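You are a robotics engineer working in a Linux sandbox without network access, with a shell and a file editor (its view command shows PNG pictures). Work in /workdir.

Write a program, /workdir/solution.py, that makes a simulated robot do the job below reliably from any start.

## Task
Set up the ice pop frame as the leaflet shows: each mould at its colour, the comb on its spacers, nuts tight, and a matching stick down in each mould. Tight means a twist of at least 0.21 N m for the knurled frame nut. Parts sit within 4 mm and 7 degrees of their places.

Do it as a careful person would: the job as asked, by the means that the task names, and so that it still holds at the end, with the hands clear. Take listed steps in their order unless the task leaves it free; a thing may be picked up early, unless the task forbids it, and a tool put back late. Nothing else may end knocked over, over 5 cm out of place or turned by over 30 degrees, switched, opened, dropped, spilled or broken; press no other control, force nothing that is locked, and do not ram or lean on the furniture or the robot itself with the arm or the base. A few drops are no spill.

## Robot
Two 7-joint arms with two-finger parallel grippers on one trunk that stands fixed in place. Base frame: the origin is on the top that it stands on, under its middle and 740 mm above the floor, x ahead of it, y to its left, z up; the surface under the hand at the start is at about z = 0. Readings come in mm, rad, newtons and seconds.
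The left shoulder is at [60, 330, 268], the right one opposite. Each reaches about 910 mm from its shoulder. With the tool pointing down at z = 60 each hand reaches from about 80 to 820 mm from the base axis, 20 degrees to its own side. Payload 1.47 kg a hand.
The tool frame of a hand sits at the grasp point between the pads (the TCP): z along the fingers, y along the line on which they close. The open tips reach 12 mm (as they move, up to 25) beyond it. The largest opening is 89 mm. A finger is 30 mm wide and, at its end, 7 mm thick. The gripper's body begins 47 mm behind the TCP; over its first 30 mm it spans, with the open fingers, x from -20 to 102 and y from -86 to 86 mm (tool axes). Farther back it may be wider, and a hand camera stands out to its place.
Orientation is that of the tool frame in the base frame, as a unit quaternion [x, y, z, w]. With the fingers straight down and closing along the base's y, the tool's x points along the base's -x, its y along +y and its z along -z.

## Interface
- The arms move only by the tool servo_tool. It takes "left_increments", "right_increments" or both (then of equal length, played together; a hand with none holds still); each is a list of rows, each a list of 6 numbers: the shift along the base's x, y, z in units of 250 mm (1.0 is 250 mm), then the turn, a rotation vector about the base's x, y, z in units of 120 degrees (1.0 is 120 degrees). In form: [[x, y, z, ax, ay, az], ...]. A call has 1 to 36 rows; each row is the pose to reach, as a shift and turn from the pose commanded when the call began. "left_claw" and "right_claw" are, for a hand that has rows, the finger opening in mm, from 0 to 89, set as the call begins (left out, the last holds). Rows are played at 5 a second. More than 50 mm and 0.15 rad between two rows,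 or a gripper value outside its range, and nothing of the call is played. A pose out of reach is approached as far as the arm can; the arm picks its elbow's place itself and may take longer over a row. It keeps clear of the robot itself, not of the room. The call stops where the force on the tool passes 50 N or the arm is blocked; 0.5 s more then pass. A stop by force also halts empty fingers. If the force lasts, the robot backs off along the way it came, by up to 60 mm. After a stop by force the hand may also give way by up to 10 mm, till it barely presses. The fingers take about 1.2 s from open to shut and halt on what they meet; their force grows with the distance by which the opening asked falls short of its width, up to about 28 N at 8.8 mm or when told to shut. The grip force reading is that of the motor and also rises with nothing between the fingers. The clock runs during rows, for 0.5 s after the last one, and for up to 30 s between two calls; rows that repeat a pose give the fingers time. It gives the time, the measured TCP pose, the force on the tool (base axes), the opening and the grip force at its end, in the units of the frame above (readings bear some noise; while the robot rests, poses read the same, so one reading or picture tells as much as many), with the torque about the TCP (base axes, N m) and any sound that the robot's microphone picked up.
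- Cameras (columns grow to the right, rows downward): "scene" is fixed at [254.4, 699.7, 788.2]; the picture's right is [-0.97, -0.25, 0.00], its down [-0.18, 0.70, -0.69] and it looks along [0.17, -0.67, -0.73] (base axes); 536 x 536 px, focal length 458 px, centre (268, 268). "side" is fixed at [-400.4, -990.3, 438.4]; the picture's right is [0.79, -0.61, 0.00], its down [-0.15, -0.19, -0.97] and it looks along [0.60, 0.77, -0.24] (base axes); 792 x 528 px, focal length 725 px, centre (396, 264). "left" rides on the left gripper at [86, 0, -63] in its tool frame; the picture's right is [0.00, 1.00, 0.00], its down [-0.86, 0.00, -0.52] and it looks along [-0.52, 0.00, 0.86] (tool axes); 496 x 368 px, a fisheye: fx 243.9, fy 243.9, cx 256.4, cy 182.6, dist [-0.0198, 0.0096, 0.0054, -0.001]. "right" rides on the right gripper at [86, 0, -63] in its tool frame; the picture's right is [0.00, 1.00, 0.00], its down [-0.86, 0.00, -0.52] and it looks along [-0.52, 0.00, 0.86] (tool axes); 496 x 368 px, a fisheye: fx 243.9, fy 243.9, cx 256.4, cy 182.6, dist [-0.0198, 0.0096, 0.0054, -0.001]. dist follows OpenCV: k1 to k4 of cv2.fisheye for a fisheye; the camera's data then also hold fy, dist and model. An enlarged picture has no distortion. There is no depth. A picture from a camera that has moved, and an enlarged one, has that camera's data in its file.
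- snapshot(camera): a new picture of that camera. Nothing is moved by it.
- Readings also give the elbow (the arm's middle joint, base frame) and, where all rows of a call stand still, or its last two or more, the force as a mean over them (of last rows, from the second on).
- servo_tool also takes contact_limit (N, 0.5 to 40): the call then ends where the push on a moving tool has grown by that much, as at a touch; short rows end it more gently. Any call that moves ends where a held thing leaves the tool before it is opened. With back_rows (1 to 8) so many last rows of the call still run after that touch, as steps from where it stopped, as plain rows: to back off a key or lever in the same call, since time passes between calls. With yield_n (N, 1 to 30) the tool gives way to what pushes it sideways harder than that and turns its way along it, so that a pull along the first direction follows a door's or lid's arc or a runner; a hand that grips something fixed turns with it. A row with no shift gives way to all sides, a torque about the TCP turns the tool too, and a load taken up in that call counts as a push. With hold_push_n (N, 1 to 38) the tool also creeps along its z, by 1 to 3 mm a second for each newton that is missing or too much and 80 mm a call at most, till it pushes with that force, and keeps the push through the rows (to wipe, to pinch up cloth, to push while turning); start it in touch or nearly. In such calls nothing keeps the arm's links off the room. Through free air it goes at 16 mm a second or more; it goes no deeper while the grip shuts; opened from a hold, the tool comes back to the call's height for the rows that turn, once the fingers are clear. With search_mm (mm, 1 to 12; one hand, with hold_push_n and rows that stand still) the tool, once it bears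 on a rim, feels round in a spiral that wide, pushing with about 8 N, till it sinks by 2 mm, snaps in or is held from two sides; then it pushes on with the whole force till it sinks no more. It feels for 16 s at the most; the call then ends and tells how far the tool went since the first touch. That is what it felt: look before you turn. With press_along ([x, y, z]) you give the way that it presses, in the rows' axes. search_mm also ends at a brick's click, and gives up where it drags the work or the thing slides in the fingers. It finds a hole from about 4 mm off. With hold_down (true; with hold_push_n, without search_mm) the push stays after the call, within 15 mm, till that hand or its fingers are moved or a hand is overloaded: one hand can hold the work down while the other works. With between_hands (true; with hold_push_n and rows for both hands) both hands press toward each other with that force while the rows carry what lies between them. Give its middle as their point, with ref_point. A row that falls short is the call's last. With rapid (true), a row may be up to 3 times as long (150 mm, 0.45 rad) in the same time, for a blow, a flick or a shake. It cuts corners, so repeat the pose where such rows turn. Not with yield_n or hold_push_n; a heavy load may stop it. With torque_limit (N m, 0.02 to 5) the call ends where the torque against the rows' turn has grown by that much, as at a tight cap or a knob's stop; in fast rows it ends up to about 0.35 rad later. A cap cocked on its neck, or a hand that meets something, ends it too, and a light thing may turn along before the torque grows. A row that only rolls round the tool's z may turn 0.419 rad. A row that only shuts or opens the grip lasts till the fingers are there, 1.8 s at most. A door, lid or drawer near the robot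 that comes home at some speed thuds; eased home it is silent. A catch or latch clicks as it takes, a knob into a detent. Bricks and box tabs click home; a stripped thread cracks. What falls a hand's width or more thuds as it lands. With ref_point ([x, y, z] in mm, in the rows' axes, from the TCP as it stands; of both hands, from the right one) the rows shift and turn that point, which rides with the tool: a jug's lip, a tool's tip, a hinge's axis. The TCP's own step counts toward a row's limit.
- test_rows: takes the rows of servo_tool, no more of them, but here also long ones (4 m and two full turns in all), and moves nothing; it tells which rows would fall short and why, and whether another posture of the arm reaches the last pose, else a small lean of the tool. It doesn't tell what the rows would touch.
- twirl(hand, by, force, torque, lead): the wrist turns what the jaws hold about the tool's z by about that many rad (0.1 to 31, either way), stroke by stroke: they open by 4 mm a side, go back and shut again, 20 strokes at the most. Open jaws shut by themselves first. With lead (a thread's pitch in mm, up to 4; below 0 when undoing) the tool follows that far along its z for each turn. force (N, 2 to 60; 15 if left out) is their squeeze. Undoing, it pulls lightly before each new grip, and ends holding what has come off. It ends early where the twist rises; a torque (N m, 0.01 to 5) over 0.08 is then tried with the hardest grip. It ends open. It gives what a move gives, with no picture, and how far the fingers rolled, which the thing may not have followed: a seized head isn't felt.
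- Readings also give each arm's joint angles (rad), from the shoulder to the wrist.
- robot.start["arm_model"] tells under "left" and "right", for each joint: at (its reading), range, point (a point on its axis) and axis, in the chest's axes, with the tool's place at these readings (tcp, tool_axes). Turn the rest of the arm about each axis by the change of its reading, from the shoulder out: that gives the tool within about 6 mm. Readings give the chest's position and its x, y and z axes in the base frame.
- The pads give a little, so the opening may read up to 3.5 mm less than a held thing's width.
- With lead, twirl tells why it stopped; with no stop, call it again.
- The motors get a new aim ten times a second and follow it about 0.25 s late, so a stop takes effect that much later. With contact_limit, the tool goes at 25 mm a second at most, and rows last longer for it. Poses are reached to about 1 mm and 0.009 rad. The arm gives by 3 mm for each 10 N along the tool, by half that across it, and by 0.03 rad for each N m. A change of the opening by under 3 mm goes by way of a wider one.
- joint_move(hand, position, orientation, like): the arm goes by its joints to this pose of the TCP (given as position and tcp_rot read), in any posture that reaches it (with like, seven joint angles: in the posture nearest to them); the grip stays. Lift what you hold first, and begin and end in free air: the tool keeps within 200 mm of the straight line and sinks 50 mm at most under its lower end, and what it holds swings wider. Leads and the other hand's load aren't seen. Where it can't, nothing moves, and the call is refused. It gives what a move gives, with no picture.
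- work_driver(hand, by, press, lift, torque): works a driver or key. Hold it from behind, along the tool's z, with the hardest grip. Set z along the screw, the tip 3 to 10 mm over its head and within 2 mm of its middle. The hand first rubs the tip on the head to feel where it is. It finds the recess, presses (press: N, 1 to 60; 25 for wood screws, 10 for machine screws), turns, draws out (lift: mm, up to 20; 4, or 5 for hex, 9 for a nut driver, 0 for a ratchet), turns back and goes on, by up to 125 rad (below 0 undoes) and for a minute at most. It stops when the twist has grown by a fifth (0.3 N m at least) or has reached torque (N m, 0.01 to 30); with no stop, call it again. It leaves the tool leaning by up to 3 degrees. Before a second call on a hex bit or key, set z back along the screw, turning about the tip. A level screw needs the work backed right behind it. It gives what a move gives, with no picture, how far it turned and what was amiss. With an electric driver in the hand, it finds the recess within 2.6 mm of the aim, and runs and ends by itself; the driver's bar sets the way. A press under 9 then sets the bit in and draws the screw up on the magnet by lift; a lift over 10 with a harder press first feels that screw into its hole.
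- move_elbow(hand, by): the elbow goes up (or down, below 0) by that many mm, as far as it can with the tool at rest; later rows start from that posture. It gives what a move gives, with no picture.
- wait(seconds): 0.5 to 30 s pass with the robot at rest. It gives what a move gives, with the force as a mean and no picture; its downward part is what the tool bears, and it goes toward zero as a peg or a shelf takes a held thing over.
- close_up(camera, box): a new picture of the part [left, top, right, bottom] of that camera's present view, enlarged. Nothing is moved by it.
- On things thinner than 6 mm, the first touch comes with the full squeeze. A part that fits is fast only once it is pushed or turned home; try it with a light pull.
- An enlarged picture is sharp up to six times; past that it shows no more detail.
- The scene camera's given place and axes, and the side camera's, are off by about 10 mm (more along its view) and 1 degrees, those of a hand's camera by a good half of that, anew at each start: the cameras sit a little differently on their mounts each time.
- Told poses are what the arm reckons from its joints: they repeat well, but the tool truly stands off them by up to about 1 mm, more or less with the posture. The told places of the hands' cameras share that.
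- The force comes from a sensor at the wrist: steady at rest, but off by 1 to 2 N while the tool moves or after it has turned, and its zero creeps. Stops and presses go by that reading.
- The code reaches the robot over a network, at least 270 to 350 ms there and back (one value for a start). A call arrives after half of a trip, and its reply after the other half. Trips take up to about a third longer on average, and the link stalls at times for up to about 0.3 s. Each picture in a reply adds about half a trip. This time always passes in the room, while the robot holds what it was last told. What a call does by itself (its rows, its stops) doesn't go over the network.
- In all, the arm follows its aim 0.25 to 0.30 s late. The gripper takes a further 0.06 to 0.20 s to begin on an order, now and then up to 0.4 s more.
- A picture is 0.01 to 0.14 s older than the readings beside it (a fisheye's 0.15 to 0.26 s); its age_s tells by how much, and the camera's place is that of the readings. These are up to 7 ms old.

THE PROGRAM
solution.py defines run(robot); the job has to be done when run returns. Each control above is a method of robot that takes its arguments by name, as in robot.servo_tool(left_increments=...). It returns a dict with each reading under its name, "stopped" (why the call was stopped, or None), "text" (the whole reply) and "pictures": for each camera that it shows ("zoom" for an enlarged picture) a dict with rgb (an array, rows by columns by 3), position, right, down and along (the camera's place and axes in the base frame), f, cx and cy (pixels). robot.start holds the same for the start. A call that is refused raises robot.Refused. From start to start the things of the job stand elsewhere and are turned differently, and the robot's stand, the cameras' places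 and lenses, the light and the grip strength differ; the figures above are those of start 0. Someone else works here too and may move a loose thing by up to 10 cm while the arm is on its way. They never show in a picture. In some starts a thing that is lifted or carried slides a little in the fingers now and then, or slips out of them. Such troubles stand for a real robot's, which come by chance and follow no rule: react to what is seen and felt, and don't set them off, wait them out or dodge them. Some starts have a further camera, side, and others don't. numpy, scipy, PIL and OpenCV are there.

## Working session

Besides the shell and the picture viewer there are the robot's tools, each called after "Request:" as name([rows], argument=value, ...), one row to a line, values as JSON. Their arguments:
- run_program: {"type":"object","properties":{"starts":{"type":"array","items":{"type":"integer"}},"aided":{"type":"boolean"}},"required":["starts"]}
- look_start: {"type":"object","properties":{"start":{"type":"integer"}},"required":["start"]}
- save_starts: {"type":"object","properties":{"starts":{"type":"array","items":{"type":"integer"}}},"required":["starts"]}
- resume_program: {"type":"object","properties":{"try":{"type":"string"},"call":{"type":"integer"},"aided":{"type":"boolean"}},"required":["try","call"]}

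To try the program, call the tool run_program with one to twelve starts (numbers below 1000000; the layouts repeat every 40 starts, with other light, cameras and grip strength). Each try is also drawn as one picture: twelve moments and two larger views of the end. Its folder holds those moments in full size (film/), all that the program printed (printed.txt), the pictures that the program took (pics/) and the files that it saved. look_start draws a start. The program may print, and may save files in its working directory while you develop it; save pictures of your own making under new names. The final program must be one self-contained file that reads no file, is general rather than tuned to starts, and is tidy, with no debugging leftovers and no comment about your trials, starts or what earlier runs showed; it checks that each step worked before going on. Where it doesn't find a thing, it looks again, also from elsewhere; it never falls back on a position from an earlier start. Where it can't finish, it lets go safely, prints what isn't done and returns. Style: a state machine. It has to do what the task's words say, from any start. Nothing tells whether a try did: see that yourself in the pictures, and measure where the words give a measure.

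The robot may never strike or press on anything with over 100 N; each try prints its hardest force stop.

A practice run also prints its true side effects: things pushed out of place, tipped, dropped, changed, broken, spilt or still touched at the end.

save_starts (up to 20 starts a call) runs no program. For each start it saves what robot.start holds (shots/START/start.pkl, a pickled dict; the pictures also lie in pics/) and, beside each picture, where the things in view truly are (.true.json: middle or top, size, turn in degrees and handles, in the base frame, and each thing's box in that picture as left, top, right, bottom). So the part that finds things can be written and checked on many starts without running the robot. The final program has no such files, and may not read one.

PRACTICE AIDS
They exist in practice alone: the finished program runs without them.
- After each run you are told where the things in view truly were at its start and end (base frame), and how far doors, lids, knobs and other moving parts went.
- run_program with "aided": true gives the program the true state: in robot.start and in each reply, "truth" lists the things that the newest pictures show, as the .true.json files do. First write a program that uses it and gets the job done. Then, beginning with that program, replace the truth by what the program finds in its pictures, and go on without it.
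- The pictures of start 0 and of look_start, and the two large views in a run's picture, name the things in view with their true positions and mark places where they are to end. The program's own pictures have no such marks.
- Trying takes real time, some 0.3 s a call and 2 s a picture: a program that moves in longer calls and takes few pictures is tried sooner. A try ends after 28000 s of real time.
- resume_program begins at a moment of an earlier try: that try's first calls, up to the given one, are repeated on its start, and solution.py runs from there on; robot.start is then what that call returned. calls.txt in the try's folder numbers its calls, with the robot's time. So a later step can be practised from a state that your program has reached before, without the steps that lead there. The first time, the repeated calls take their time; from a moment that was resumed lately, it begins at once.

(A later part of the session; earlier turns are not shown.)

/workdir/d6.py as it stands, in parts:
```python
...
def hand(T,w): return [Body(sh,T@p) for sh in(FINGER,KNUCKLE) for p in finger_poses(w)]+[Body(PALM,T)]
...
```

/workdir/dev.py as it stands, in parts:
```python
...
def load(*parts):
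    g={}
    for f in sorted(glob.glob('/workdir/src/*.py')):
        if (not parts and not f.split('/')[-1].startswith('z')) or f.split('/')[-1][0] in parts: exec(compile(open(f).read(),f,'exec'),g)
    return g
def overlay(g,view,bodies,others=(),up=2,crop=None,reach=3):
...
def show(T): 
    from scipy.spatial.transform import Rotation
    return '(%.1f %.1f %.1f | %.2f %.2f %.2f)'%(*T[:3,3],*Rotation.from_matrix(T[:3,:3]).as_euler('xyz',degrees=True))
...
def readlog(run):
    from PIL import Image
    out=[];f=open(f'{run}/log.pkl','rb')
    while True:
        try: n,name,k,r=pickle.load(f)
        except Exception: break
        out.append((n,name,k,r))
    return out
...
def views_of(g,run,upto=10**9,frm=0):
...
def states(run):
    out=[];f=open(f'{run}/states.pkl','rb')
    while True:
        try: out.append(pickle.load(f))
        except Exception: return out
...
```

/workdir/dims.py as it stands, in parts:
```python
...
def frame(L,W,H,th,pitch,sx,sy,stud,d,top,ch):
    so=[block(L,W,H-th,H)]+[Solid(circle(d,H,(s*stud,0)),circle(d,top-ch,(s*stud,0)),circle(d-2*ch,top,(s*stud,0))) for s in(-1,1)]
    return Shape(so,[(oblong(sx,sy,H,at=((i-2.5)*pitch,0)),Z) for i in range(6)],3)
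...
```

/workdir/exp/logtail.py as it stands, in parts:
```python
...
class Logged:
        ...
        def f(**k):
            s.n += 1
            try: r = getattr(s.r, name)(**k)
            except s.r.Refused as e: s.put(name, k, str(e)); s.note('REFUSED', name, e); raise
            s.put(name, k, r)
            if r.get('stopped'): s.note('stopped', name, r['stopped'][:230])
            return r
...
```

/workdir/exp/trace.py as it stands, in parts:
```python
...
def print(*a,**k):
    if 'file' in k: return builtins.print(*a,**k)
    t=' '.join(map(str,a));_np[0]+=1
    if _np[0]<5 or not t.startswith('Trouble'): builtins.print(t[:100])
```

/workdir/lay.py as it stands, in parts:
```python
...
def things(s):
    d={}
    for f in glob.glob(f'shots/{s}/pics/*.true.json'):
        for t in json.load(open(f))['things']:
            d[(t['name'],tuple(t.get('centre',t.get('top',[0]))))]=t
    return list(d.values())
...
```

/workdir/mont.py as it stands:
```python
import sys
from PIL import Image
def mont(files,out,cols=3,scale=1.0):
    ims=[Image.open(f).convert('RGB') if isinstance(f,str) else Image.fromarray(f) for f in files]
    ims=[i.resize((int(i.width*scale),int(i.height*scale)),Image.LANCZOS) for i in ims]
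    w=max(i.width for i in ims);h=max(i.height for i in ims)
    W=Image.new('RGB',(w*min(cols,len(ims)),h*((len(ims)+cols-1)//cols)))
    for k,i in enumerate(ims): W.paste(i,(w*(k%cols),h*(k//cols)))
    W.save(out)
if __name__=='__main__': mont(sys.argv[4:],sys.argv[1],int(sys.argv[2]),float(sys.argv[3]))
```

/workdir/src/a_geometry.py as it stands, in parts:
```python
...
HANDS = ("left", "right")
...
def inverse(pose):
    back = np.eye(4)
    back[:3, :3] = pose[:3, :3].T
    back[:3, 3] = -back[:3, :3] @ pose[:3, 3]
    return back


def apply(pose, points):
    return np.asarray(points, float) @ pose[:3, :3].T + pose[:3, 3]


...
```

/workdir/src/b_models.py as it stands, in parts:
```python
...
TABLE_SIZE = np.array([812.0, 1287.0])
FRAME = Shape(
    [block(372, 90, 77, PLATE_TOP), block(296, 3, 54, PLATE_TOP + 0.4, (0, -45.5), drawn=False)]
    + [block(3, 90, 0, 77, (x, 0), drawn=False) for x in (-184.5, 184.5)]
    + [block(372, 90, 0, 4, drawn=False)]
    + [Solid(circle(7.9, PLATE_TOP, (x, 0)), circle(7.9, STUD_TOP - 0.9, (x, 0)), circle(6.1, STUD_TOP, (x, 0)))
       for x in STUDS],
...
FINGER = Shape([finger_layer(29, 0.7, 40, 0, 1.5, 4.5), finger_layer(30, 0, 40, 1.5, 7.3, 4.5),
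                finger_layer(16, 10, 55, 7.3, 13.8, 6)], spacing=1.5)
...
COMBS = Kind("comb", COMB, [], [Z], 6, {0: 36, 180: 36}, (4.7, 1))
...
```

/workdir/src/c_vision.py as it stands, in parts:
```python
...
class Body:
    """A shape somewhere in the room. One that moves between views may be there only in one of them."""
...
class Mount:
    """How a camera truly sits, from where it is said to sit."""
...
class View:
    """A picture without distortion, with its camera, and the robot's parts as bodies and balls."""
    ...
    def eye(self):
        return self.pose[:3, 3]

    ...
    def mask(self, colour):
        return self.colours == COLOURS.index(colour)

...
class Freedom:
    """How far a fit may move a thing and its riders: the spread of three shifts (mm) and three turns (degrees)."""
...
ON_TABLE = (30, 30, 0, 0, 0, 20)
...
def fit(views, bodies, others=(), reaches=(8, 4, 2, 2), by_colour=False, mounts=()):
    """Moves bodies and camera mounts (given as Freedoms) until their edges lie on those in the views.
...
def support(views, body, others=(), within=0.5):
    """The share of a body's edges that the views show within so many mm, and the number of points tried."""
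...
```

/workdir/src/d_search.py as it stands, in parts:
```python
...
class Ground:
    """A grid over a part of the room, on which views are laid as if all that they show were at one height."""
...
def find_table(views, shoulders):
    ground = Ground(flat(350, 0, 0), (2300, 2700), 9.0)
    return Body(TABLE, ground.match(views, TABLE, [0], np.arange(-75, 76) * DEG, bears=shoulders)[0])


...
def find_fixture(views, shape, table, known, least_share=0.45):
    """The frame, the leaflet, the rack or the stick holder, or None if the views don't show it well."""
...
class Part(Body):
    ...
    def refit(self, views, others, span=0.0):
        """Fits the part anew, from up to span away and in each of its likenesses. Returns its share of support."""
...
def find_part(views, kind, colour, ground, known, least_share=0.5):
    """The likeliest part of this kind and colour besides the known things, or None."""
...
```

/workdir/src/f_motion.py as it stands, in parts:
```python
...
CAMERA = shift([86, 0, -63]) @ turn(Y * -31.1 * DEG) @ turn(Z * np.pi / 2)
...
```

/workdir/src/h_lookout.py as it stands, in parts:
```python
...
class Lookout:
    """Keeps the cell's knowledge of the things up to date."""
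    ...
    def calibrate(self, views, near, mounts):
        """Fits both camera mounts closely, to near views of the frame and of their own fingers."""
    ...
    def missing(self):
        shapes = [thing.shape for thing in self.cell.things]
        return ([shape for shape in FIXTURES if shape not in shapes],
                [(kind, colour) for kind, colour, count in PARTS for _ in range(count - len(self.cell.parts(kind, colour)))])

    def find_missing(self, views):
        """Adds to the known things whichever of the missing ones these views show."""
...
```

```bash
cd /workdir && cut -c1-200 runs/022_start72/notes.txt | grep -v "refit\|load\|frame True\|stopped servo_tool stopped in row [0-9]* (.* hand): the force on the tool changed\|  grip\|  lower" | head -70; python3 lg.py runs/022_start67 357 360 400
```

```text
 52    99 survey cpu 25 (373.5 -41.0 0.0|-0.0 -0.0 -88.3) (2.8 -4.8 -6.9|0.2 0.2 0.9) (-1.6 -1.5 -10.2|-0.1 -0.5 0.4) missing 0 [] ['pink mould(318.5 188.3 5.7|6.9 20.7 -75.7)']
 52    99 == orange mould (316.8 285.1 8.0|-0.0 -0.0 89.8) right w56/70 p0 r0 cost 1.1 -> orange mould at -120 mm cpu 0.1
 68   128 == orange mould (403.2 285.1 8.0|-0.0 -0.0 89.8) right w56/70 p0 r0 cost 1.1 -> orange mould at +24 mm cpu 0.0
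 93   163 == pink mould (517.2 349.8 0.0|-0.0 0.0 22.4) left w56/70 p0 r0 cost 2.5 -> pink mould at -72 mm cpu 0.0
111   195 TROUBLE choose no pink mould is in sight
129   223   recover cpu 3.3
140   240 TROUBLE choose no pink mould is in sight
149   252   recover cpu 1.2
158   266 TROUBLE choose no pink mould is in sight
178   292   recover cpu 3.5
186   303 TROUBLE choose no pink mould is in sight
206   331   recover cpu 2.9
215   344 == pink mould (319.2 188.4 5.0|7.3 20.2 -75.7) left w56/70 p0 r0 cost 3.7 -> pink mould at +120 mm cpu 0.0
231   368 == green mould (509.0 177.3 0.0|0.0 0.0 -82.6) left w56/70 p0 r0 cost 1.4 -> green mould at +72 mm cpu 0.0
247   391 == green mould (391.4 461.4 0.0|0.0 -0.0 155.5) left w56/70 p0 r0 cost 2.2 -> green mould at -24 mm cpu 0.0
263   417 == white spacer (266.4 -190.1 0.0|-0.0 -0.0 -36.2) left w20/34 p0 r0 cost 1.0 -> white spacer at +170 mm cpu 0.3
279   439 == white spacer (283.7 100.5 0.0|-0.0 -0.0 -60.6) left w20/34 p0 r0 cost 1.0 -> white spacer at -170 mm cpu 0.0
293   462 stopped servo_tool stopped in row 3 (left hand): it sank and bears again, or is held from two sides; the commanded pose is now the measured one
293   462   feel [0.0 0.0 0.7|0.0 0.0 0.0] [-0.2  0.1  1.2] [0.   0.01 0.  ]
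297   466 == blue comb (193.0 -13.9 0.0|-0.0 -0.0 -90.5) left w36/50 p0 r0 cost 1.3 -> blue comb at +0 mm cpu 0.0
313   488 == yellow nut (136.2 208.0 0.0|-0.0 -0.0 167.8) right w28/42 p-10 r0 cost 5.9 -> yellow nut at -170 mm cpu 1.6
331   523 == yellow nut (368.6 129.7 121.1|0.0 0.0 121.7) left w28/42 p0 r0 cost 2.0 -> yellow nut at -170 mm cpu 0.3
339   602   tighten [-0.0 -0.5 3.9|-0.0 0.0 0.0] [ 1.  -1.3 -0.3] [0.13 0.17 0.  ]
342   604 == yellow nut (366.6 129.7 119.7|0.0 0.0 120.7) left w28/42 p0 r0 cost 2.1 -> yellow nut at -170 mm cpu 0.4
350   691 stopped twirl the twist at the wrist rose to the torque asked for
350   691   tighten [3.9 -0.3 3.7|0.0 -0.0 0.0] [ 0.3 -0.4  0. ] [0.04 0.05 0.  ]
353   694 == yellow nut (186.1 -286.7 0.0|-0.0 -0.0 -47.8) left w28/42 p-10 r0 cost 6.3 -> yellow nut at +170 mm cpu 0.8
359   704 TROUBLE approach the yellow nut isn't where it was
370   721   recover cpu 1.2
370   721 == yellow nut (141.6 -315.4 0.0|-0.0 -0.0 -88.9) left w28/35 p-20 r0 cost 38.2 -> yellow nut at +170 mm cpu 2.7
373   732 TROUBLE travel left hand would fall short: row 3, 4, 5, 6, 7, 8, 9, 10, 11, 12, 13, 14, 15, 16, 17, 18, 19, 20, 21, 22, 23, 24, 25, 26, 27, 28, 29, 30 (row 3: the arm would meet the other ar
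373   732 == yellow nut (141.6 -315.4 0.0|-0.0 -0.0 -88.9) left w28/35 p-20 r0 cost 58.2 -> yellow nut at +170 mm cpu 4.0
375   739 stopped servo_tool stopped in row 4 (left hand): the arm was blocked (arm near the other arm); the commanded pose is now the measured one
375   739 TROUBLE travel stopped in row 4 (left hand): the arm was blocked (arm near the other arm); the commanded pose is now the measured one
375   739 TROUBLE approach stopped in row 4 (left hand): the arm was blocked (arm near the other arm); the commanded pose is now the measured one
378   749 TROUBLE travel the right hand fell short
378   749 TROUBLE recover the right hand fell short
387   761   recover cpu 1.4
387   761 == yellow nut (141.8 -314.5 0.0|-0.0 -0.0 -74.5) left w28/35 p-20 r0 cost 76.0 -> yellow nut at +170 mm cpu 3.8
390   774 TROUBLE travel left hand would fall short: row 10, 11, 12, 13, 14, 15, 16, 17 (row 10: the arm would meet the other arm; short by 26.0 mm and 0.035 rad; another posture of the arm reaches th
390   774 == yellow nut (141.8 -314.5 0.0|-0.0 -0.0 -74.5) left w28/35 p-20 r0 cost 96.0 -> yellow nut at +170 mm cpu 3.6
393   781 TROUBLE travel left hand would fall short: row 10, 11, 12, 13, 14, 15, 16, 17 (row 10: the arm would meet the other arm; short by 25.0 mm and 0.035 rad; another posture of the arm reaches th
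393   781 == yellow nut (141.8 -314.5 0.0|-0.0 -0.0 -74.5) left w28/35 p-20 r0 cost 116.0 -> yellow nut at +170 mm cpu 3.5
396   787 TROUBLE travel left hand would fall short: row 10, 11, 12, 13, 14, 15, 16, 17 (row 10: the arm would meet the other arm; short by 24.0 mm and 0.035 rad; another posture of the arm reaches th
396   787 == yellow nut (141.8 -314.5 0.0|-0.0 -0.0 -74.5) left w28/35 p-20 r0 cost 136.0 -> yellow nut at +170 mm cpu 3.5
398   792 TROUBLE travel left hand would fall short: row 10, 11, 12, 13, 14, 15, 16, 17 (row 10: the arm would meet the other arm; short by 22.0 mm and 0.035 rad; another posture of the arm reaches th
398   792 == yellow nut (141.8 -314.5 0.0|-0.0 -0.0 -74.5) left w28/35 p-20 r0 cost 156.0 -> yellow nut at +170 mm cpu 3.6
400   798 TROUBLE travel left hand would fall short: row 10, 11, 12, 13, 14, 15, 16, 17 (row 10: the arm would meet the other arm; short by 20.0 mm and 0.017 rad; another posture of the arm reaches th
400   798 == yellow nut (141.8 -314.5 0.0|-0.0 -0.0 -74.5) left w28/35 p-20 r0 cost 176.0 -> yellow nut at +170 mm cpu 3.6
402   804 TROUBLE travel left hand would fall short: row 10, 11, 12, 13, 14, 15, 16, 17 (row 10: the arm would meet the other arm; short by 19.0 mm and 0.017 rad; another posture of the arm reaches th
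402   804 == yellow nut (141.8 -314.5 0.0|-0.0 -0.0 -74.5) left w28/35 p-20 r0 cost 196.0 -> yellow nut at +170 mm cpu 3.6
404   809 TROUBLE travel left hand would fall short: row 10, 11, 12, 13, 14, 15, 16, 17 (row 10: the arm would meet the other arm; short by 17.0 mm and 0.017 rad; another posture of the arm reaches th
404   809 == yellow nut (141.8 -314.5 0.0|-0.0 -0.0 -74.5) left w28/35 p-20 r0 cost 216.0 -> yellow nut at +170 mm cpu 3.5
406   814 TROUBLE travel left hand would fall short: row 10, 11, 12, 13, 14, 15, 16, 17 (row 10: the arm would meet the other arm; short by 15.0 mm and 0.017 rad; another posture of the arm reaches th
406   814   give_up cpu 0.0
357 818.9 servo_tool left {'left_claw': 0.0} rows 1 err [ 0.3  0.1 -0.2] [ 0.1 -0.1 -0. ] pos [151.3, -281.6, 29.0] F [0.2, -0.1, 0.1] M [0.01, 0.02, 0.0] g 26.0 21.4 
     t: 818.9
left_position: [151.3, -281.6, 29.0]
left_tcp_rot: [0.972, 0.156, -0.172, 0.028]
left_wrist_force: [0.2, -0.1, 0.1]
left_mean force: [0.1, 0.02, 0.1]
left_moment: [0.01, 0.02, 0.0]
left_gripper_width: 26.0
left_gripper_force: 21.4
left_joint angles: [1.257, 0.742, 0.082, 1.6, 0.41, 0.819, 1.351]
left_elbow: [129.0, 104.2, 449.0]
right_position: [-48.7, -140.8, 475.9]
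right_tcp_rot: [-0.37
358 819.9 servo_tool left {} rows 4 err [ -0.3   0.6 -63.7] [0.  0.  0.1] pos [151.0, -281.0, 40.3] F [0.1, 0.1, -0.2] M [0.0, 0.02, 0.0] g 26.0 20.9 
     t: 819.9
left_position: [151.0, -281.0, 40.3]
left_tcp_rot: [0.972, 0.157, -0.172, 0.028]
left_wrist_force: [0.1, 0.1, -0.2]
left_moment: [0.0, 0.02, 0.0]
left_gripper_width: 26.0
left_gripper_force: 20.9
left_joint angles: [1.257, 0.719, 0.08, 1.604, 0.405, 0.84, 1.361]
left_elbow: [128.0, 107.9, 453.9]
left hand out of reach, approached as far as the arm can: row 1 (row 1: the arm would meet the
359 822.2 wait right {'seconds': 1.5}  pos [-48.7, -140.8, 475.9] F [-0.7, -0.4, 0.4] M [0.03, -0.18, 0.03] g 42.3 0.1 
     t: 822.2
left_position: [151.4, -281.2, 41.6]
left_tcp_rot: [0.972, 0.156, -0.172, 0.028]
left_wrist_force: [0.1, 0.1, -0.1]
left_mean force: [0.08, 0.08, -0.24]
left_moment: [-0.02, 0.01, 0.01]
left_gripper_width: 26.0
left_gripper_force: 20.9
left_joint angles: [1.257, 0.716, 0.08, 1.604, 0.405, 0.84, 1.361]
left_elbow: [127.9, 107.9, 455.2]
right_position: [-48.7, -140.8, 475.9]
right_tcp_rot: 
360 823.3 servo_tool left {} rows 4 err [  0.   0. -60.] [-0.  0.  0.] pos [151.4, -281.2, 41.6] F [0.0, -0.1, -0.2] M [0.02, 0.01, 0.0] g 26.0 20.7 
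     t: 823.3
left_position: [151.4, -281.2, 41.6]
left_tcp_rot: [0.972, 0.156, -0.172, 0.028]
left_wrist_force: [0.0, -0.1, -0.2]
left_moment: [0.02, 0.01, 0.0]
left_gripper_width: 26.0
left_gripper_force: 20.7
left_joint angles: [1.257, 0.716, 0.08, 1.604, 0.405, 0.84, 1.361]
left_elbow: [127.9, 107.9, 455.2]
left hand out of reach, approached as far as the arm can: row 1 (row 1: the arm would meet t
```

```bash
cd /workdir && cat ov.py lg.py dev.py cache.py top.py | cut -c1-260
```

```text
from dev import *
import sys
g=load();run=sys.argv[1];ims=[]
for a in sys.argv[3:]:
    n=int(a.rstrip('br'));c,V,p=at(g,run,n,'b' in a)
    ims.append(overlay(g,V[0],[] if 'r' in a else c.things+[b for b in V[0].robot_bodies if b.shape is g['FINGER']],c.things))
mont(ims,'v/a.png',int(2/float(sys.argv[2])),float(sys.argv[2]))
from dev import *
import sys
from scipy.spatial.transform import Rotation as R
run=sys.argv[1];a,b=int(sys.argv[2]),int(sys.argv[3]);full=len(sys.argv)>4
L=readlog(run);cur={}
for n,name,k,r in L:
    prev=dict(cur)
    if isinstance(r,dict): cur.update(r)
    if not a<=n<=b: continue
    if isinstance(r,str): print(n,name,'REFUSED',r);continue
    h=k.get('hand') or k.get('camera') or ('left' if 'left_increments' in k else 'right')
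    if name in('close_up','test_rows'): print(n,name,h,r['text'][:200] if 'short' in r['text'] else '');continue
    s=''
    if h+'_increments' in k:
        row=np.array(k[h+'_increments'][-1]);p=np.array(prev[h+'_position'])+row[:3]*250;Q=R.from_rotvec(row[3:]*2*np.pi/3)*R.from_quat(prev[h+'_tcp_rot'])
        s='rows %d err %s %s'%(len(k[h+'_increments']),np.round(cur[h+'_position']-p,1),np.round((R.from_quat(cur[h+'_tcp_rot'])*Q.inv()).as_rotvec()*57.3,1))
    print(n,'%.1f'%cur['t'],name,h,{x:y for x,y in k.items() if 'incr' not in x and x not in('hand','like','position','orientation')},s,'pos',cur[h+'_position'],'F',cur[h+'_wrist_force'],'M',cur[h+'_moment'],'g',cur[h+'_gripper_width'],cur[h+'_gripper_force'],
    if full: print('    ',r['text'][:int(sys.argv[4])])
import numpy as np,cv2,pickle,glob
from mont import mont
def load(*parts):
    g={}
    for f in sorted(glob.glob('/workdir/src/*.py')):
        if (not parts and not f.split('/')[-1].startswith('z')) or f.split('/')[-1][0] in parts: exec(compile(open(f).read(),f,'exec'),g)
    return g
def overlay(g,view,bodies,others=(),up=2,crop=None,reach=3):
    im=cv2.resize(np.uint8(np.clip(view.rgb,0,255)),None,fx=up,fy=up,interpolation=cv2.INTER_CUBIC);allp=[]
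    for b in bodies:
        t=g['Trace'](view,b,others,reach)
        if not len(t.index): continue
        o,c=t.edges();allp.append(t.pixels)
        for p,oo,cc in zip(t.pixels,o,c):
            cv2.circle(im,tuple(np.int32(((p+.5)*up-.5)*16)),14,(0,255,0) if cc>0 and abs(oo)<1.2 else (255,0,0),-1,cv2.LINE_AA,4)
    if crop and allp:
        P=np.vstack(allp)*up;c=(P.min(0)+P.max(0))/2;r=np.ptp(P,axis=0).max()/2*1.2+8
        im=cv2.warpAffine(im,np.array([[1,0,r-c[0]],[0,1,r-c[1]]])*crop/(2*r),(crop,crop))
    return im
def show(T): 
    from scipy.spatial.transform import Rotation
    return '(%.1f %.1f %.1f | %.2f %.2f %.2f)'%(*T[:3,3],*Rotation.from_matrix(T[:3,:3]).as_euler('xyz',degrees=True))
def pinhole(P,f=230):
    K=np.array([[P['f'],0,P['cx']-.5],[0,P['f'],P['cy']-.5],[0,0,1]]);N=np.array([[f,0,247.5],[0,f,199.5],[0,0,1.]])
    return dict(P,rgb=cv2.fisheye.undistortImage(P['rgb'],K,np.array(P['dist'],float),Knew=N,new_size=(496,400)),f=f,cx=248,cy=200)
def readlog(run):
    from PIL import Image
    out=[];f=open(f'{run}/log.pkl','rb')
    while True:
        try: n,name,k,r=pickle.load(f)
        except Exception: break
        out.append((n,name,k,r))
    return out
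_zoom={}
def withrgb(run,n,r):
    from PIL import Image
    if run not in _zoom: _zoom[run]=dict(zip([e[0] for e in readlog(run) if e[1]=='close_up' and not isinstance(e[3],str)],sorted(int(f.split('/')[-1].split('_')[0]) for f in glob.glob(f'{run}/pics/*_zoom.png'))))
    n=_zoom[run].get(n,n)
    return dict(r,pictures={c:dict(p,rgb=np.array(Image.open(f'{run}/pics/{n:03d}_{c}.png').convert('RGB'))) for c,p in r.get('pictures',{}).items()})
def views_of(g,run,upto=10**9,frm=0):
    L=readlog(run)
    class Stub:
        class Refused(Exception): pass
        start=withrgb(run,0,L[0][3])
        def close_up(s,**k): return s.next
    r=Stub();c=g['Cell'](r);V=[]
    for n,name,k,rep in L[1:]:
        if n>upto: break
        if isinstance(rep,str): continue
        if name=='close_up':
            if n<frm: continue
            r.next=withrgb(run,n,rep);a=c.arms[k['camera']=='right'];v=a.picture();v.n=n;v.arm=a;v.tool=a.pose;v.opening=a.opening;V.append(v)
        else: c.readings.update(rep)
    return c,V
def truth_error(g,s,p):
    from lay import things
    name={'mould':'pop mould','stick':'pop stick','comb':'comb','spacer':'spacer','nut':'nut'}[p.kind.name]
    T=[t for t in things(s%40) if name in t['name'] and (p.colour in t['name'] or p.colour in('white','blue'))]
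    if not T: return '%s %s t%.0f'%(p.kind.name,p.middle.round(),g['tilt_of'](p.pose)*57.3),0
    t=min(T,key=lambda t:np.linalg.norm(t['centre']-p.middle));d=p.middle-t['centre'];dy=(g['heading'](p.pose[:3,0])*57.3-t['yaw']+90)%180-90 if not p.kind.is_round and t['tilt']<30 else 0;dt=g['tilt_of'](p.pose)*57.3-t['tilt']
    return '%s %s d%s y%.0f t%.0f/%.0f'%(p,np.int32(t['centre']),d.round(1),dy,dt+t['tilt'],t['tilt']),max(np.linalg.norm(d),abs(dy)/(6 if p.kind.name=='stick' else 2),abs(dt)/2)
def states(run):
    out=[];f=open(f'{run}/states.pkl','rb')
    while True:
        try: out.append(pickle.load(f))
        except Exception: return out
def restore(g,c,st):
    K={k.shape:k for k,_,_ in g['PARTS']};c.things=[]
    for name,col,pose,rest,seat in st[2]:
        sh=g[name]
        if sh in K: b=g['Part'](K[sh],col,pose);b.at_rest=rest;b.seat=seat or None
        else: b=g['Body'](sh,pose,col)
        if name=='TABLE': c.table=b
        else: c.things.append(b)
        if name=='FRAME': c.frame=b
    for a,m in zip(c.arms,st[3]): a.mount.pose=m
    return None if st[4] is None else c.things[st[4]]
def at(g,run,n,before=False,frm=None):
    S=states(run);st=[s for s in S if s[0]>=n];st=st[0] if st and not before else [s for s in S if s[0]<n][-1]
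    c,V=views_of(g,run,n,n if frm is None else frm);p=restore(g,c,st);return c,V,p
from dev import *
import os
def cell(g,run):
    """the cell after the survey of that run"""
    f=f'{run}/states.pkl'
    if not os.path.exists(f):
        globals().update(g);c,V=views_of(g,run);Lk=Lookout(c)
        F=[View(p,Mount()) for n,p in c.robot.start['pictures'].items() if n not in HANDS]
        c.table=table=find_table(V[:2]+F,[a.linkage.shoulder for a in c.arms]);G=Ground(table.pose,TABLE_SIZE,5.0)
        comb=find_part(V,COMBS,'blue',G,[],0);M=[Freedom(a.mount,(4,4,10,.7,.7,.7),np.eye(4)) for a in c.arms]
        fit(V,[Freedom(comb,ON_TABLE)],[],(12,8,5,3),True,M)
        K=c.things=[comb];c.frame=find_fixture(V,FRAME,table,K);K.append(c.frame)
        fit(V,[Freedom(b,ON_TABLE) for b in K],K,(4,3,2,2),mounts=M);comb.refit(V,K);Lk.find_missing(V);Lk.look=lambda *a,**k:None
        try: Lk.read_labels(V)
        except Trouble: pass
        pickle.dump((V[-1].n,'survey',[(next(k for k,v in g.items() if v is b.shape),b.colour,b.pose,getattr(b,'at_rest',None),False) for b in c.things+[c.table]],[a.mount.pose for a in c.arms],None),open(f,'wb'))
    st=states(run)[0];c,V=views_of(g,run,st[0],st[0]+1);restore(g,c,st);return c
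import numpy as np,cv2
def top(g,c,extra=(),centre=(250,0),span=900,size=700):
    im=np.full((size,size,3),60,np.uint8);k=size/span
    P=lambda p:np.int32(np.stack([size/2-(p[...,1]-centre[1])*k,size/2-(p[...,0]-centre[0])*k],-1))
    col=dict(orange=(255,140,0),pink=(255,90,160),green=(60,200,90),blue=(60,110,255),yellow=(240,220,40),white=(240,240,240))
    for b in [c.table]+sorted(c.things,key=lambda b:b.heights.max()):
        for s in b.shape.solids: cv2.polylines(im,[cv2.convexHull(P(g['apply'](b.pose,s.corners)))],True,col.get(b.colour,(170,170,170)),1,cv2.LINE_AA)
    for b in c.trunk: cv2.circle(im,tuple(P(b)),int(b[3]*k),(110,110,110),1)
    for b in extra: cv2.circle(im,tuple(P(b)),int(b[3]*k),(255,60,60),1)
    return im
```

```bash
cd /workdir && head -1 runs/022_start43/notes.txt; python3 lg.py runs/022_start43 1 97 | grep close_up | awk '{printf "%s%s ", $1, substr($3,1,1)}'; python3 ov.py runs/022_start43 0.5 97 249 278 339
```

```text
 93   210 survey cpu 78 (355.6 170.3 0.0|0.0 -0.0 -90.0) (-2.5 -4.2 8.2|0.2 -0.2 0.1) (-1.9 1.6 3.4|-0.0 -0.2 -0.0) missing 0 [('mould', 'orange'), ('mould', 'green')] ['pink stick(506.7 449.5 56.7|39.7 82.5 -144.1)', 'pink mould(415.1 463.5 13.0|1.2 1.5 -90.9)']
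2l 4r 7r 10l 13r 17l 20r 23l 26r 29l 32l 35l 40r 43r 46r 49r 52r 55l 58r 61l 64l 67r 72l 75r 78l 81r 84r 87l 90l 93r 97l 
```

View /workdir/v/a.png

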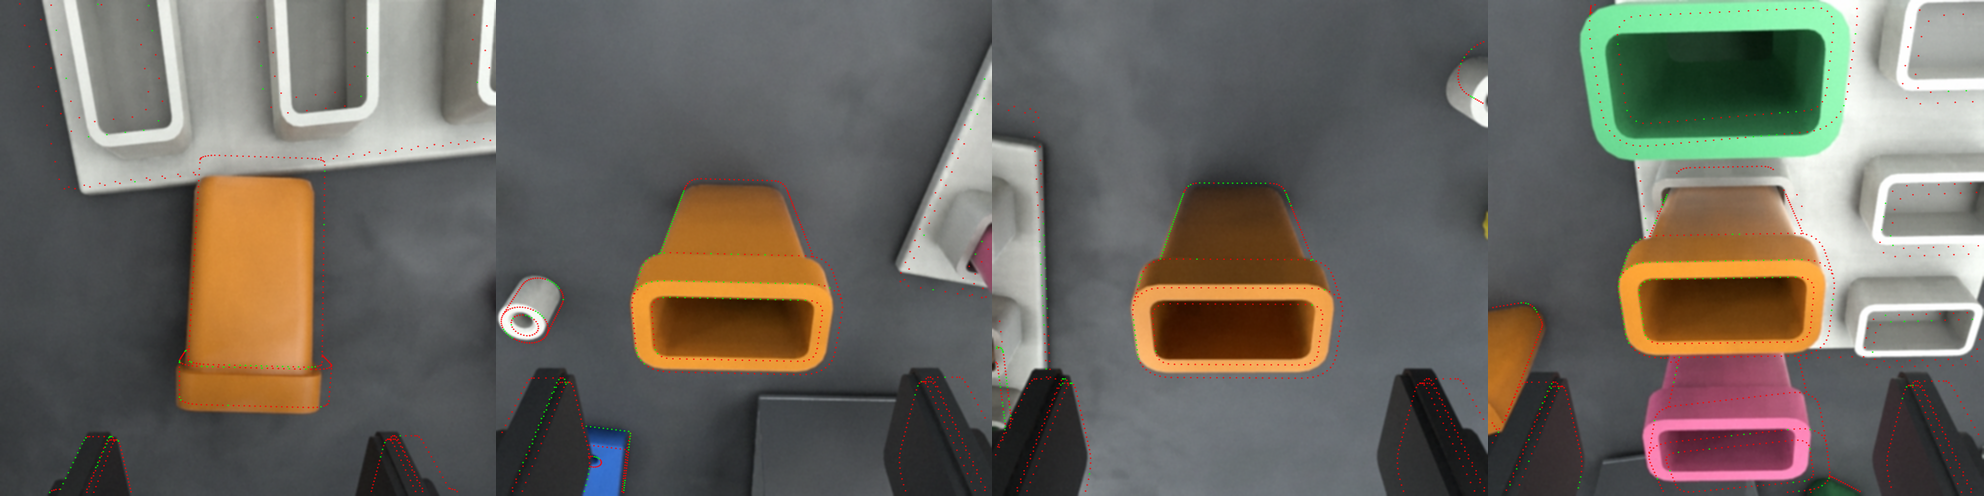

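```bash
cd /workdir && cat > d23.py <<'E'
from dev import *
import sys,time
g=load();globals().update(g)
run=sys.argv[1];c,V=views_of(g,run,states(run)[0][0]);Lk=Lookout(c)
print([(v.n,v.arm.hand[0],np.int32(v.eye).tolist()) for v in V[:18]])
views=V[:9];near=V[9:15]
F=[View(p,Mount()) for n,p in c.robot.start['pictures'].items() if n not in HANDS]
c.table=table=find_table(V[:2]+F,[a.linkage.shoulder for a in c.arms]);G=Ground(table.pose,TABLE_SIZE,5.0)
M=[Freedom(a.mount,(4,4,10,.7,.7,.7),np.eye(4)) for a in c.arms]
def rep(t): print(t,*[show(a.mount.pose) for a in c.arms],show(comb.pose),c.frame and show(c.frame.pose))
comb=find_part(views,COMBS,'blue',G,[],0);rep('comb')
fit(views,[Freedom(comb,ON_TABLE)],[],(12,8,5,3),True,M);rep('col')
c.frame=find_fixture(views,FRAME,table,[comb]);K=c.things=[c.frame,comb];rep('frame')
fit(views,[Freedom(b,ON_TABLE) for b in K],K,(4,3,2,2),mounts=M);comb.refit(views,K);rep('fit')
Lk.find_missing(views);print(len(K),Lk.missing())
fit(views+near,[Freedom(b,ON_TABLE) for b in (c.frame,comb)],K,(6,4),mounts=M);rep('near')
Lk.calibrate(views,near,M);rep('cal')
for v in views+near: print(v.n,v.arm.hand,'%.2f %d'%support([v],c.frame,K),'%.2f %d'%support([v],comb,K),['%.2f'%support([v],b,[])[0] for b in v.robot_bodies if b.shape is FINGER])
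mont([overlay(g,v,K+[b for b in v.robot_bodies if b.shape is FINGER],K) for v in views+near if v.arm.hand==sys.argv[2]],'v/a.png',4,.5)
E
python3 d23.py runs/022_start43 left
```

```text
[(2, 'l', [250, 461, 494]), (4, 'r', [254, 34, 493]), (7, 'r', [340, -327, 484]), (10, 'l', [501, 571, 485]), (13, 'r', [547, -198, 484]), (17, 'l', [248, 676, 484]), (20, 'r', [-25, 78, 484]), (23, 'l', [598, 280, 484]), (26, 'r', [38, -216, 484]), (29, 'l', [474, 238, 277]), (32, 'l', [438, 46, 240]), (35, 'l', [253, 131, 277]), (40, 'r', [236, 95, 277]), (43, 'r', [354, 308, 239]), (46, 'r', [473, 94, 277]), (49, 'r', [660, -13, 415]), (52, 'r', [508, 42, 414]), (55, 'l', [673, 464, 414])]
comb (0.0 0.0 0.0 | 0.00 0.00 0.00) (0.0 0.0 0.0 | 0.00 0.00 0.00) (185.9 146.4 0.0 | 0.00 0.00 -99.28) None
col (-7.8 -9.6 31.6 | -0.75 -0.73 0.03) (-1.4 6.4 4.9 | 0.14 -0.28 0.44) (192.4 140.2 0.0 | -0.00 0.00 -99.60) None
frame (-7.8 -9.6 31.6 | -0.75 -0.73 0.03) (-1.4 6.4 4.9 | 0.14 -0.28 0.44) (192.4 140.2 0.0 | -0.00 0.00 -99.60) (357.6 167.9 0.0 | 0.00 0.00 89.99)
fit (-5.3 -2.4 16.9 | 0.01 -0.71 0.20) (-4.8 2.3 4.7 | -0.05 -0.12 0.01) (189.7 138.9 0.0 | -0.00 0.00 -99.48) (355.1 166.9 0.0 | 0.00 0.00 89.96)
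12 ([], [(<Kind object at 0x7ff657da4ec0>, 'orange'), (<Kind object at 0x7ff657da4ec0>, 'pink'), (<Kind object at 0x7ff657da4ec0>, 'pink'), (<Kind object at 0x7ff657da4ec0>, 'green'), (<Kind object at 0x7ff657da4ec0>, 'green'), (<Kind object at 0x7ff6585fad70>, 'orange'), (<Kind object at 0x7ff6585fad70>, 'pink'), (<Kind object at 0x7ff6585fad70>, 'green'), (<Kind object at 0x7ff6585fad70>, 'green')])
near (-1.9 -4.0 13.0 | -0.02 -0.68 0.22) (-2.5 1.4 3.3 | -0.08 -0.19 -0.02) (188.7 140.5 -0.0 | -0.00 0.00 -99.33) (354.7 169.4 -0.0 | -0.00 0.00 90.01)Traceback (most recent call last):
  File "/workdir/d23.py", line 17, in <module>
    Lk.calibrate(views,near,M);rep('cal')
    ~~~~~~~~~~~~^^^^^^^^^^^^^^
  File "/workdir/src/h_lookout.py", line 79, in calibrate
    raise Trouble("the frame isn't where it was")
Trouble: the frame isn't where it was
```

View /workdir/v/a.png

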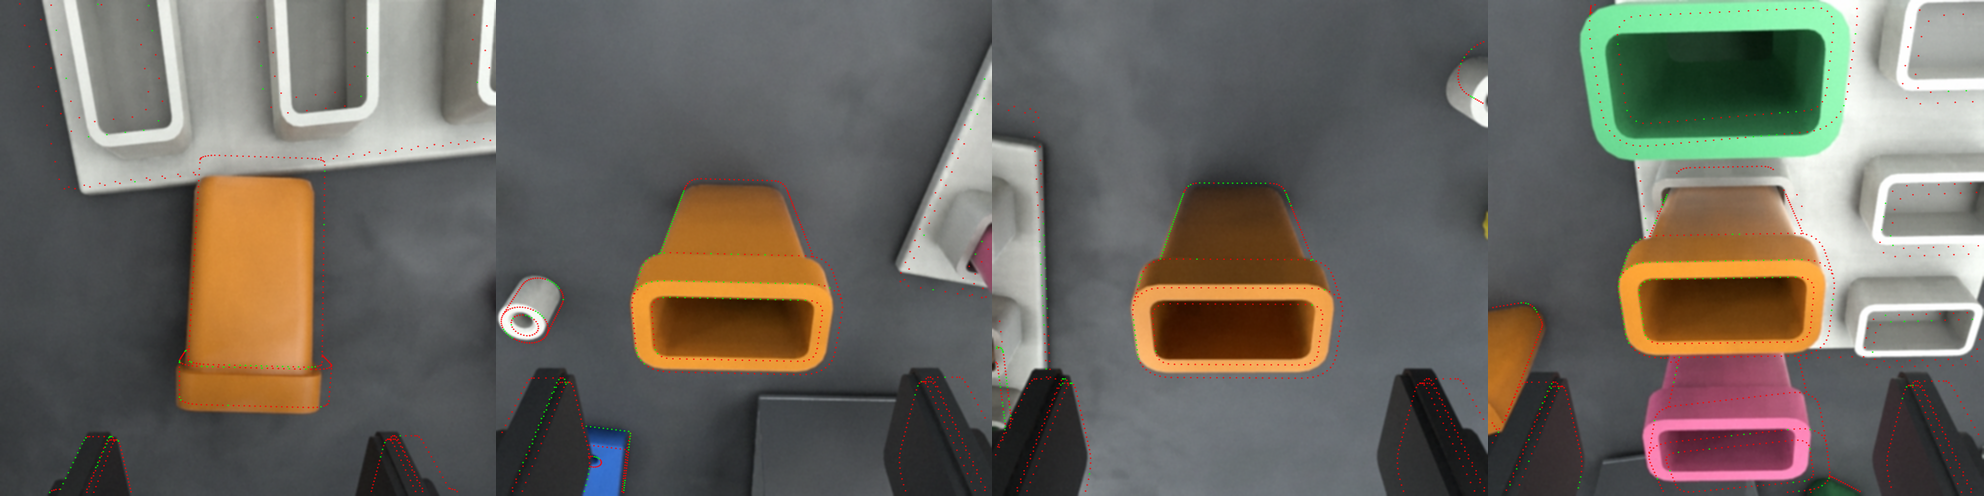

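```bash
cd /workdir && cat > d24.py <<'E'
from dev import *
import sys,time
g=load();globals().update(g)
run=sys.argv[1];c,V=views_of(g,run,46)
ims=[]
for v in V:
    if v.arm.hand=='left':
        im=np.uint8(v.rgb).copy();m=np.uint8(v.mask('blue'));im[(m-cv2.erode(m,np.ones((3,3),np.uint8)))>0]=(255,0,0);ims.append(im)
mont(ims,'v/a.png',4,1)
E
python3 d24.py runs/022_start43
```

```text
(no output)
```

View /workdir/v/a.png

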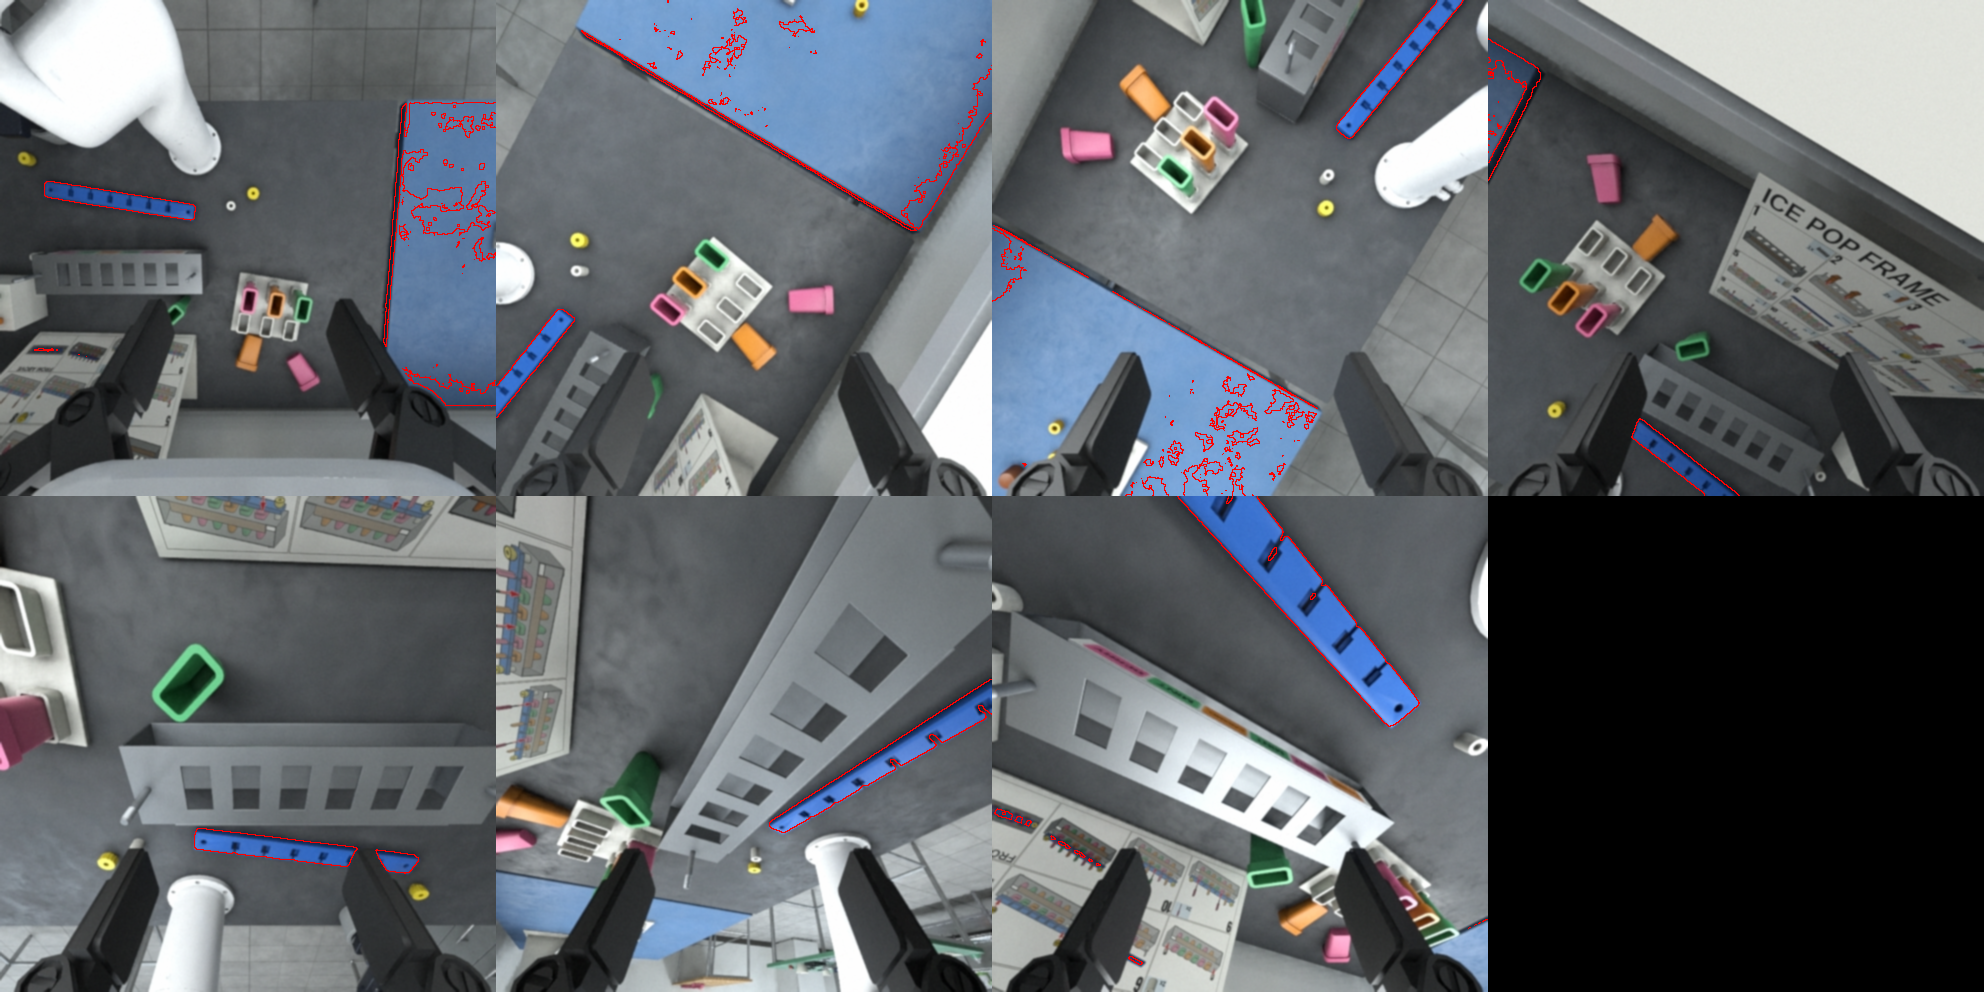

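```bash
cd /workdir && cat > d25.py <<'E'
from dev import *
import sys,time,os
g=load();globals().update(g)
for run in sorted(glob.glob('runs/02[12]_*'))+sorted(glob.glob('runs/012_*')):
    if not os.path.exists(run+'/states.pkl'): continue
    st=states(run)[0];ns=[e[0] for e in readlog(run) if e[1]=='close_up'];c,V=views_of(g,run,ns[8]);out=[]
    for a,true in zip(c.arms,st[3]):
        own=[v for v in V if v.arm is a];t=time.time()
        fingers=[Freedom(Body(FINGER,b.pose,only_in=v),(0,)*6) for v in own for b in v.robot_bodies if b.shape is FINGER]
        fit(own,fingers,[],(24,16,10,6,4,2),mounts=[Freedom(a.mount,(4,4,10,0,0,.7),np.eye(4))])
        s=np.mean([support(own,f.things[0],[])[0] for f in fingers])
        tips=apply(inverse(CAMERA),[[0,-44,12],[0,44,12]]);d=apply(inverse(a.mount.pose),tips)-apply(inverse(true),tips)
        a.mount.pose=true;s2=np.mean([support(own,f.things[0],[])[0] for f in fingers])
        out.append('%s %s %.2f/%.2f'%(true[:3,3].round(0),d.mean(0).round(1),s,s2))
    print(run[5:],*out)
E
python3 d25.py
```

```text
021_start0 [ 0.  2. -7.] [-0.1  2.2 -6.8] 0.47/0.53 [-1.  0. 16.] [-1.5 -4.3 14.6] 0.30/0.66
021_start15 [-1.  3.  6.] [-0.1 -0.8  0.4] 0.70/0.63 [-1.  3. -1.] [ 0.4 -0.4  0.5] 0.63/0.57
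021_start3 [ -9.  -2. -12.] [ -6.1  -2.2 -13.4] 0.42/0.67 [ 8. -5.  4.] [ 6.4 -4.8  5. ] 0.25/0.61
021_start33 [ 1.  3. -6.] [ 0.1  1.4 -5.7] 0.52/0.54 [-1.  1. 15.] [-0.5 -7.3 10.7] 0.40/0.59
022_start42 [-11.  -0.  -5.] [-6.8 -0.5 -3.9] 0.34/0.57 [7. 5. 2.] [5.1 5.2 0.6] 0.38/0.63
022_start43 [-2. -4.  8.] [-1.6 -0.4  6.3] 0.63/0.37 [-2.  2.  3.] [-0.3 -1.   1.2] 0.67/0.59
022_start45 [-1. -3.  4.] [-0.1 -0.9  2. ] 0.63/0.54 [3. 0. 2.] [ 0.3 -1.4  0.4] 0.62/0.54
022_start46 [ 2. -5. -1.] [ 0.1 -1.2  0.8] 0.67/0.65 [-3. -1. -1.] [-0.5 -1.   0.6] 0.66/0.54
022_start47 [-3.  5. 13.] [-3.6  2.9  7. ] 0.33/0.44 [-7. -5.  5.] [-6.  -5.2  4.6] 0.24/0.49
022_start50 [  3.  -4. -10.] [ 3.1 -3.2 -7.8] 0.44/0.49 [-2. -2. -7.] [-1.6  0.  -4.6] 0.45/0.56
022_start52 [-2. -4. -6.] [-1.4  0.5 -3.9] 0.50/0.61 [ 1. -1.  6.] [ 0.4 -0.7  0.7] 0.66/0.60
022_start54 [-2.  3. -2.] [-0.7  1.5 -4.9] 0.57/0.56 [ -1.   1. -14.] [  0.5  -4.2 -12.2] 0.36/0.59
022_start56 [ 1. -1. -3.] [ 0.5 -0.4  0.2] 0.63/0.58 [ 1.  2. 11.] [ 0.5 -1.2  1.9] 0.63/0.63
022_start61 [0. 9. 6.] [0.3 0.8 1.7] 0.47/0.61 [ 3. -4. -4.] [ 0.3 -1.7 -0.1] 0.58/0.53
022_start67 [ 0. -1. -0.] [ 0.7 -1.7  0. ] 0.68/0.55 [-5.  9. 10.] [-6.7 11.4 13.6] 0.30/0.52
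022_start72 [ 3. -5. -7.] [ 3.8 -4.  -7. ] 0.49/0.61 [ -2.  -1. -10.] [ -1.9  -1.3 -10.6] 0.40/0.59
012_start15 [1. 1. 5.] [ 1.4 -2.5  0.1] 0.67/0.41 [-1.  3. -1.] [ 0.6 -0.6  0.3] 0.64/0.53
012_start16 [9. 3. 1.] [ 8.1 -0.7  0.2] 0.38/0.55 [-2.  1. -4.] [-1.7  1.  -2. ] 0.49/0.56
012_start25 [ 2. -3.  7.] [-0.7 -0.7  2.2] 0.58/0.40 [-0.  2.  2.] [-0.4 -2.7  1.1] 0.67/0.31
012_start3 [-11.  -4. -11.] [ -7.5  -3.3 -13.3] 0.45/0.41 [ 8. -6.  5.] [ 7.8 -5.2  6.2] 0.25/0.58
012_start32 [ 3. -3. -5.] [ 4.2 -2.6 -5. ] 0.41/0.29 [-3. -0.  4.] [ 0.4 -1.2  1.1] 0.61/0.53
012_start33 [ 0.  3. -7.] [-0.6  0.9 -5.6] 0.51/0.43 [ 1.  1. 15.] [ 0.8 -7.4 10.5] 0.40/0.40
```

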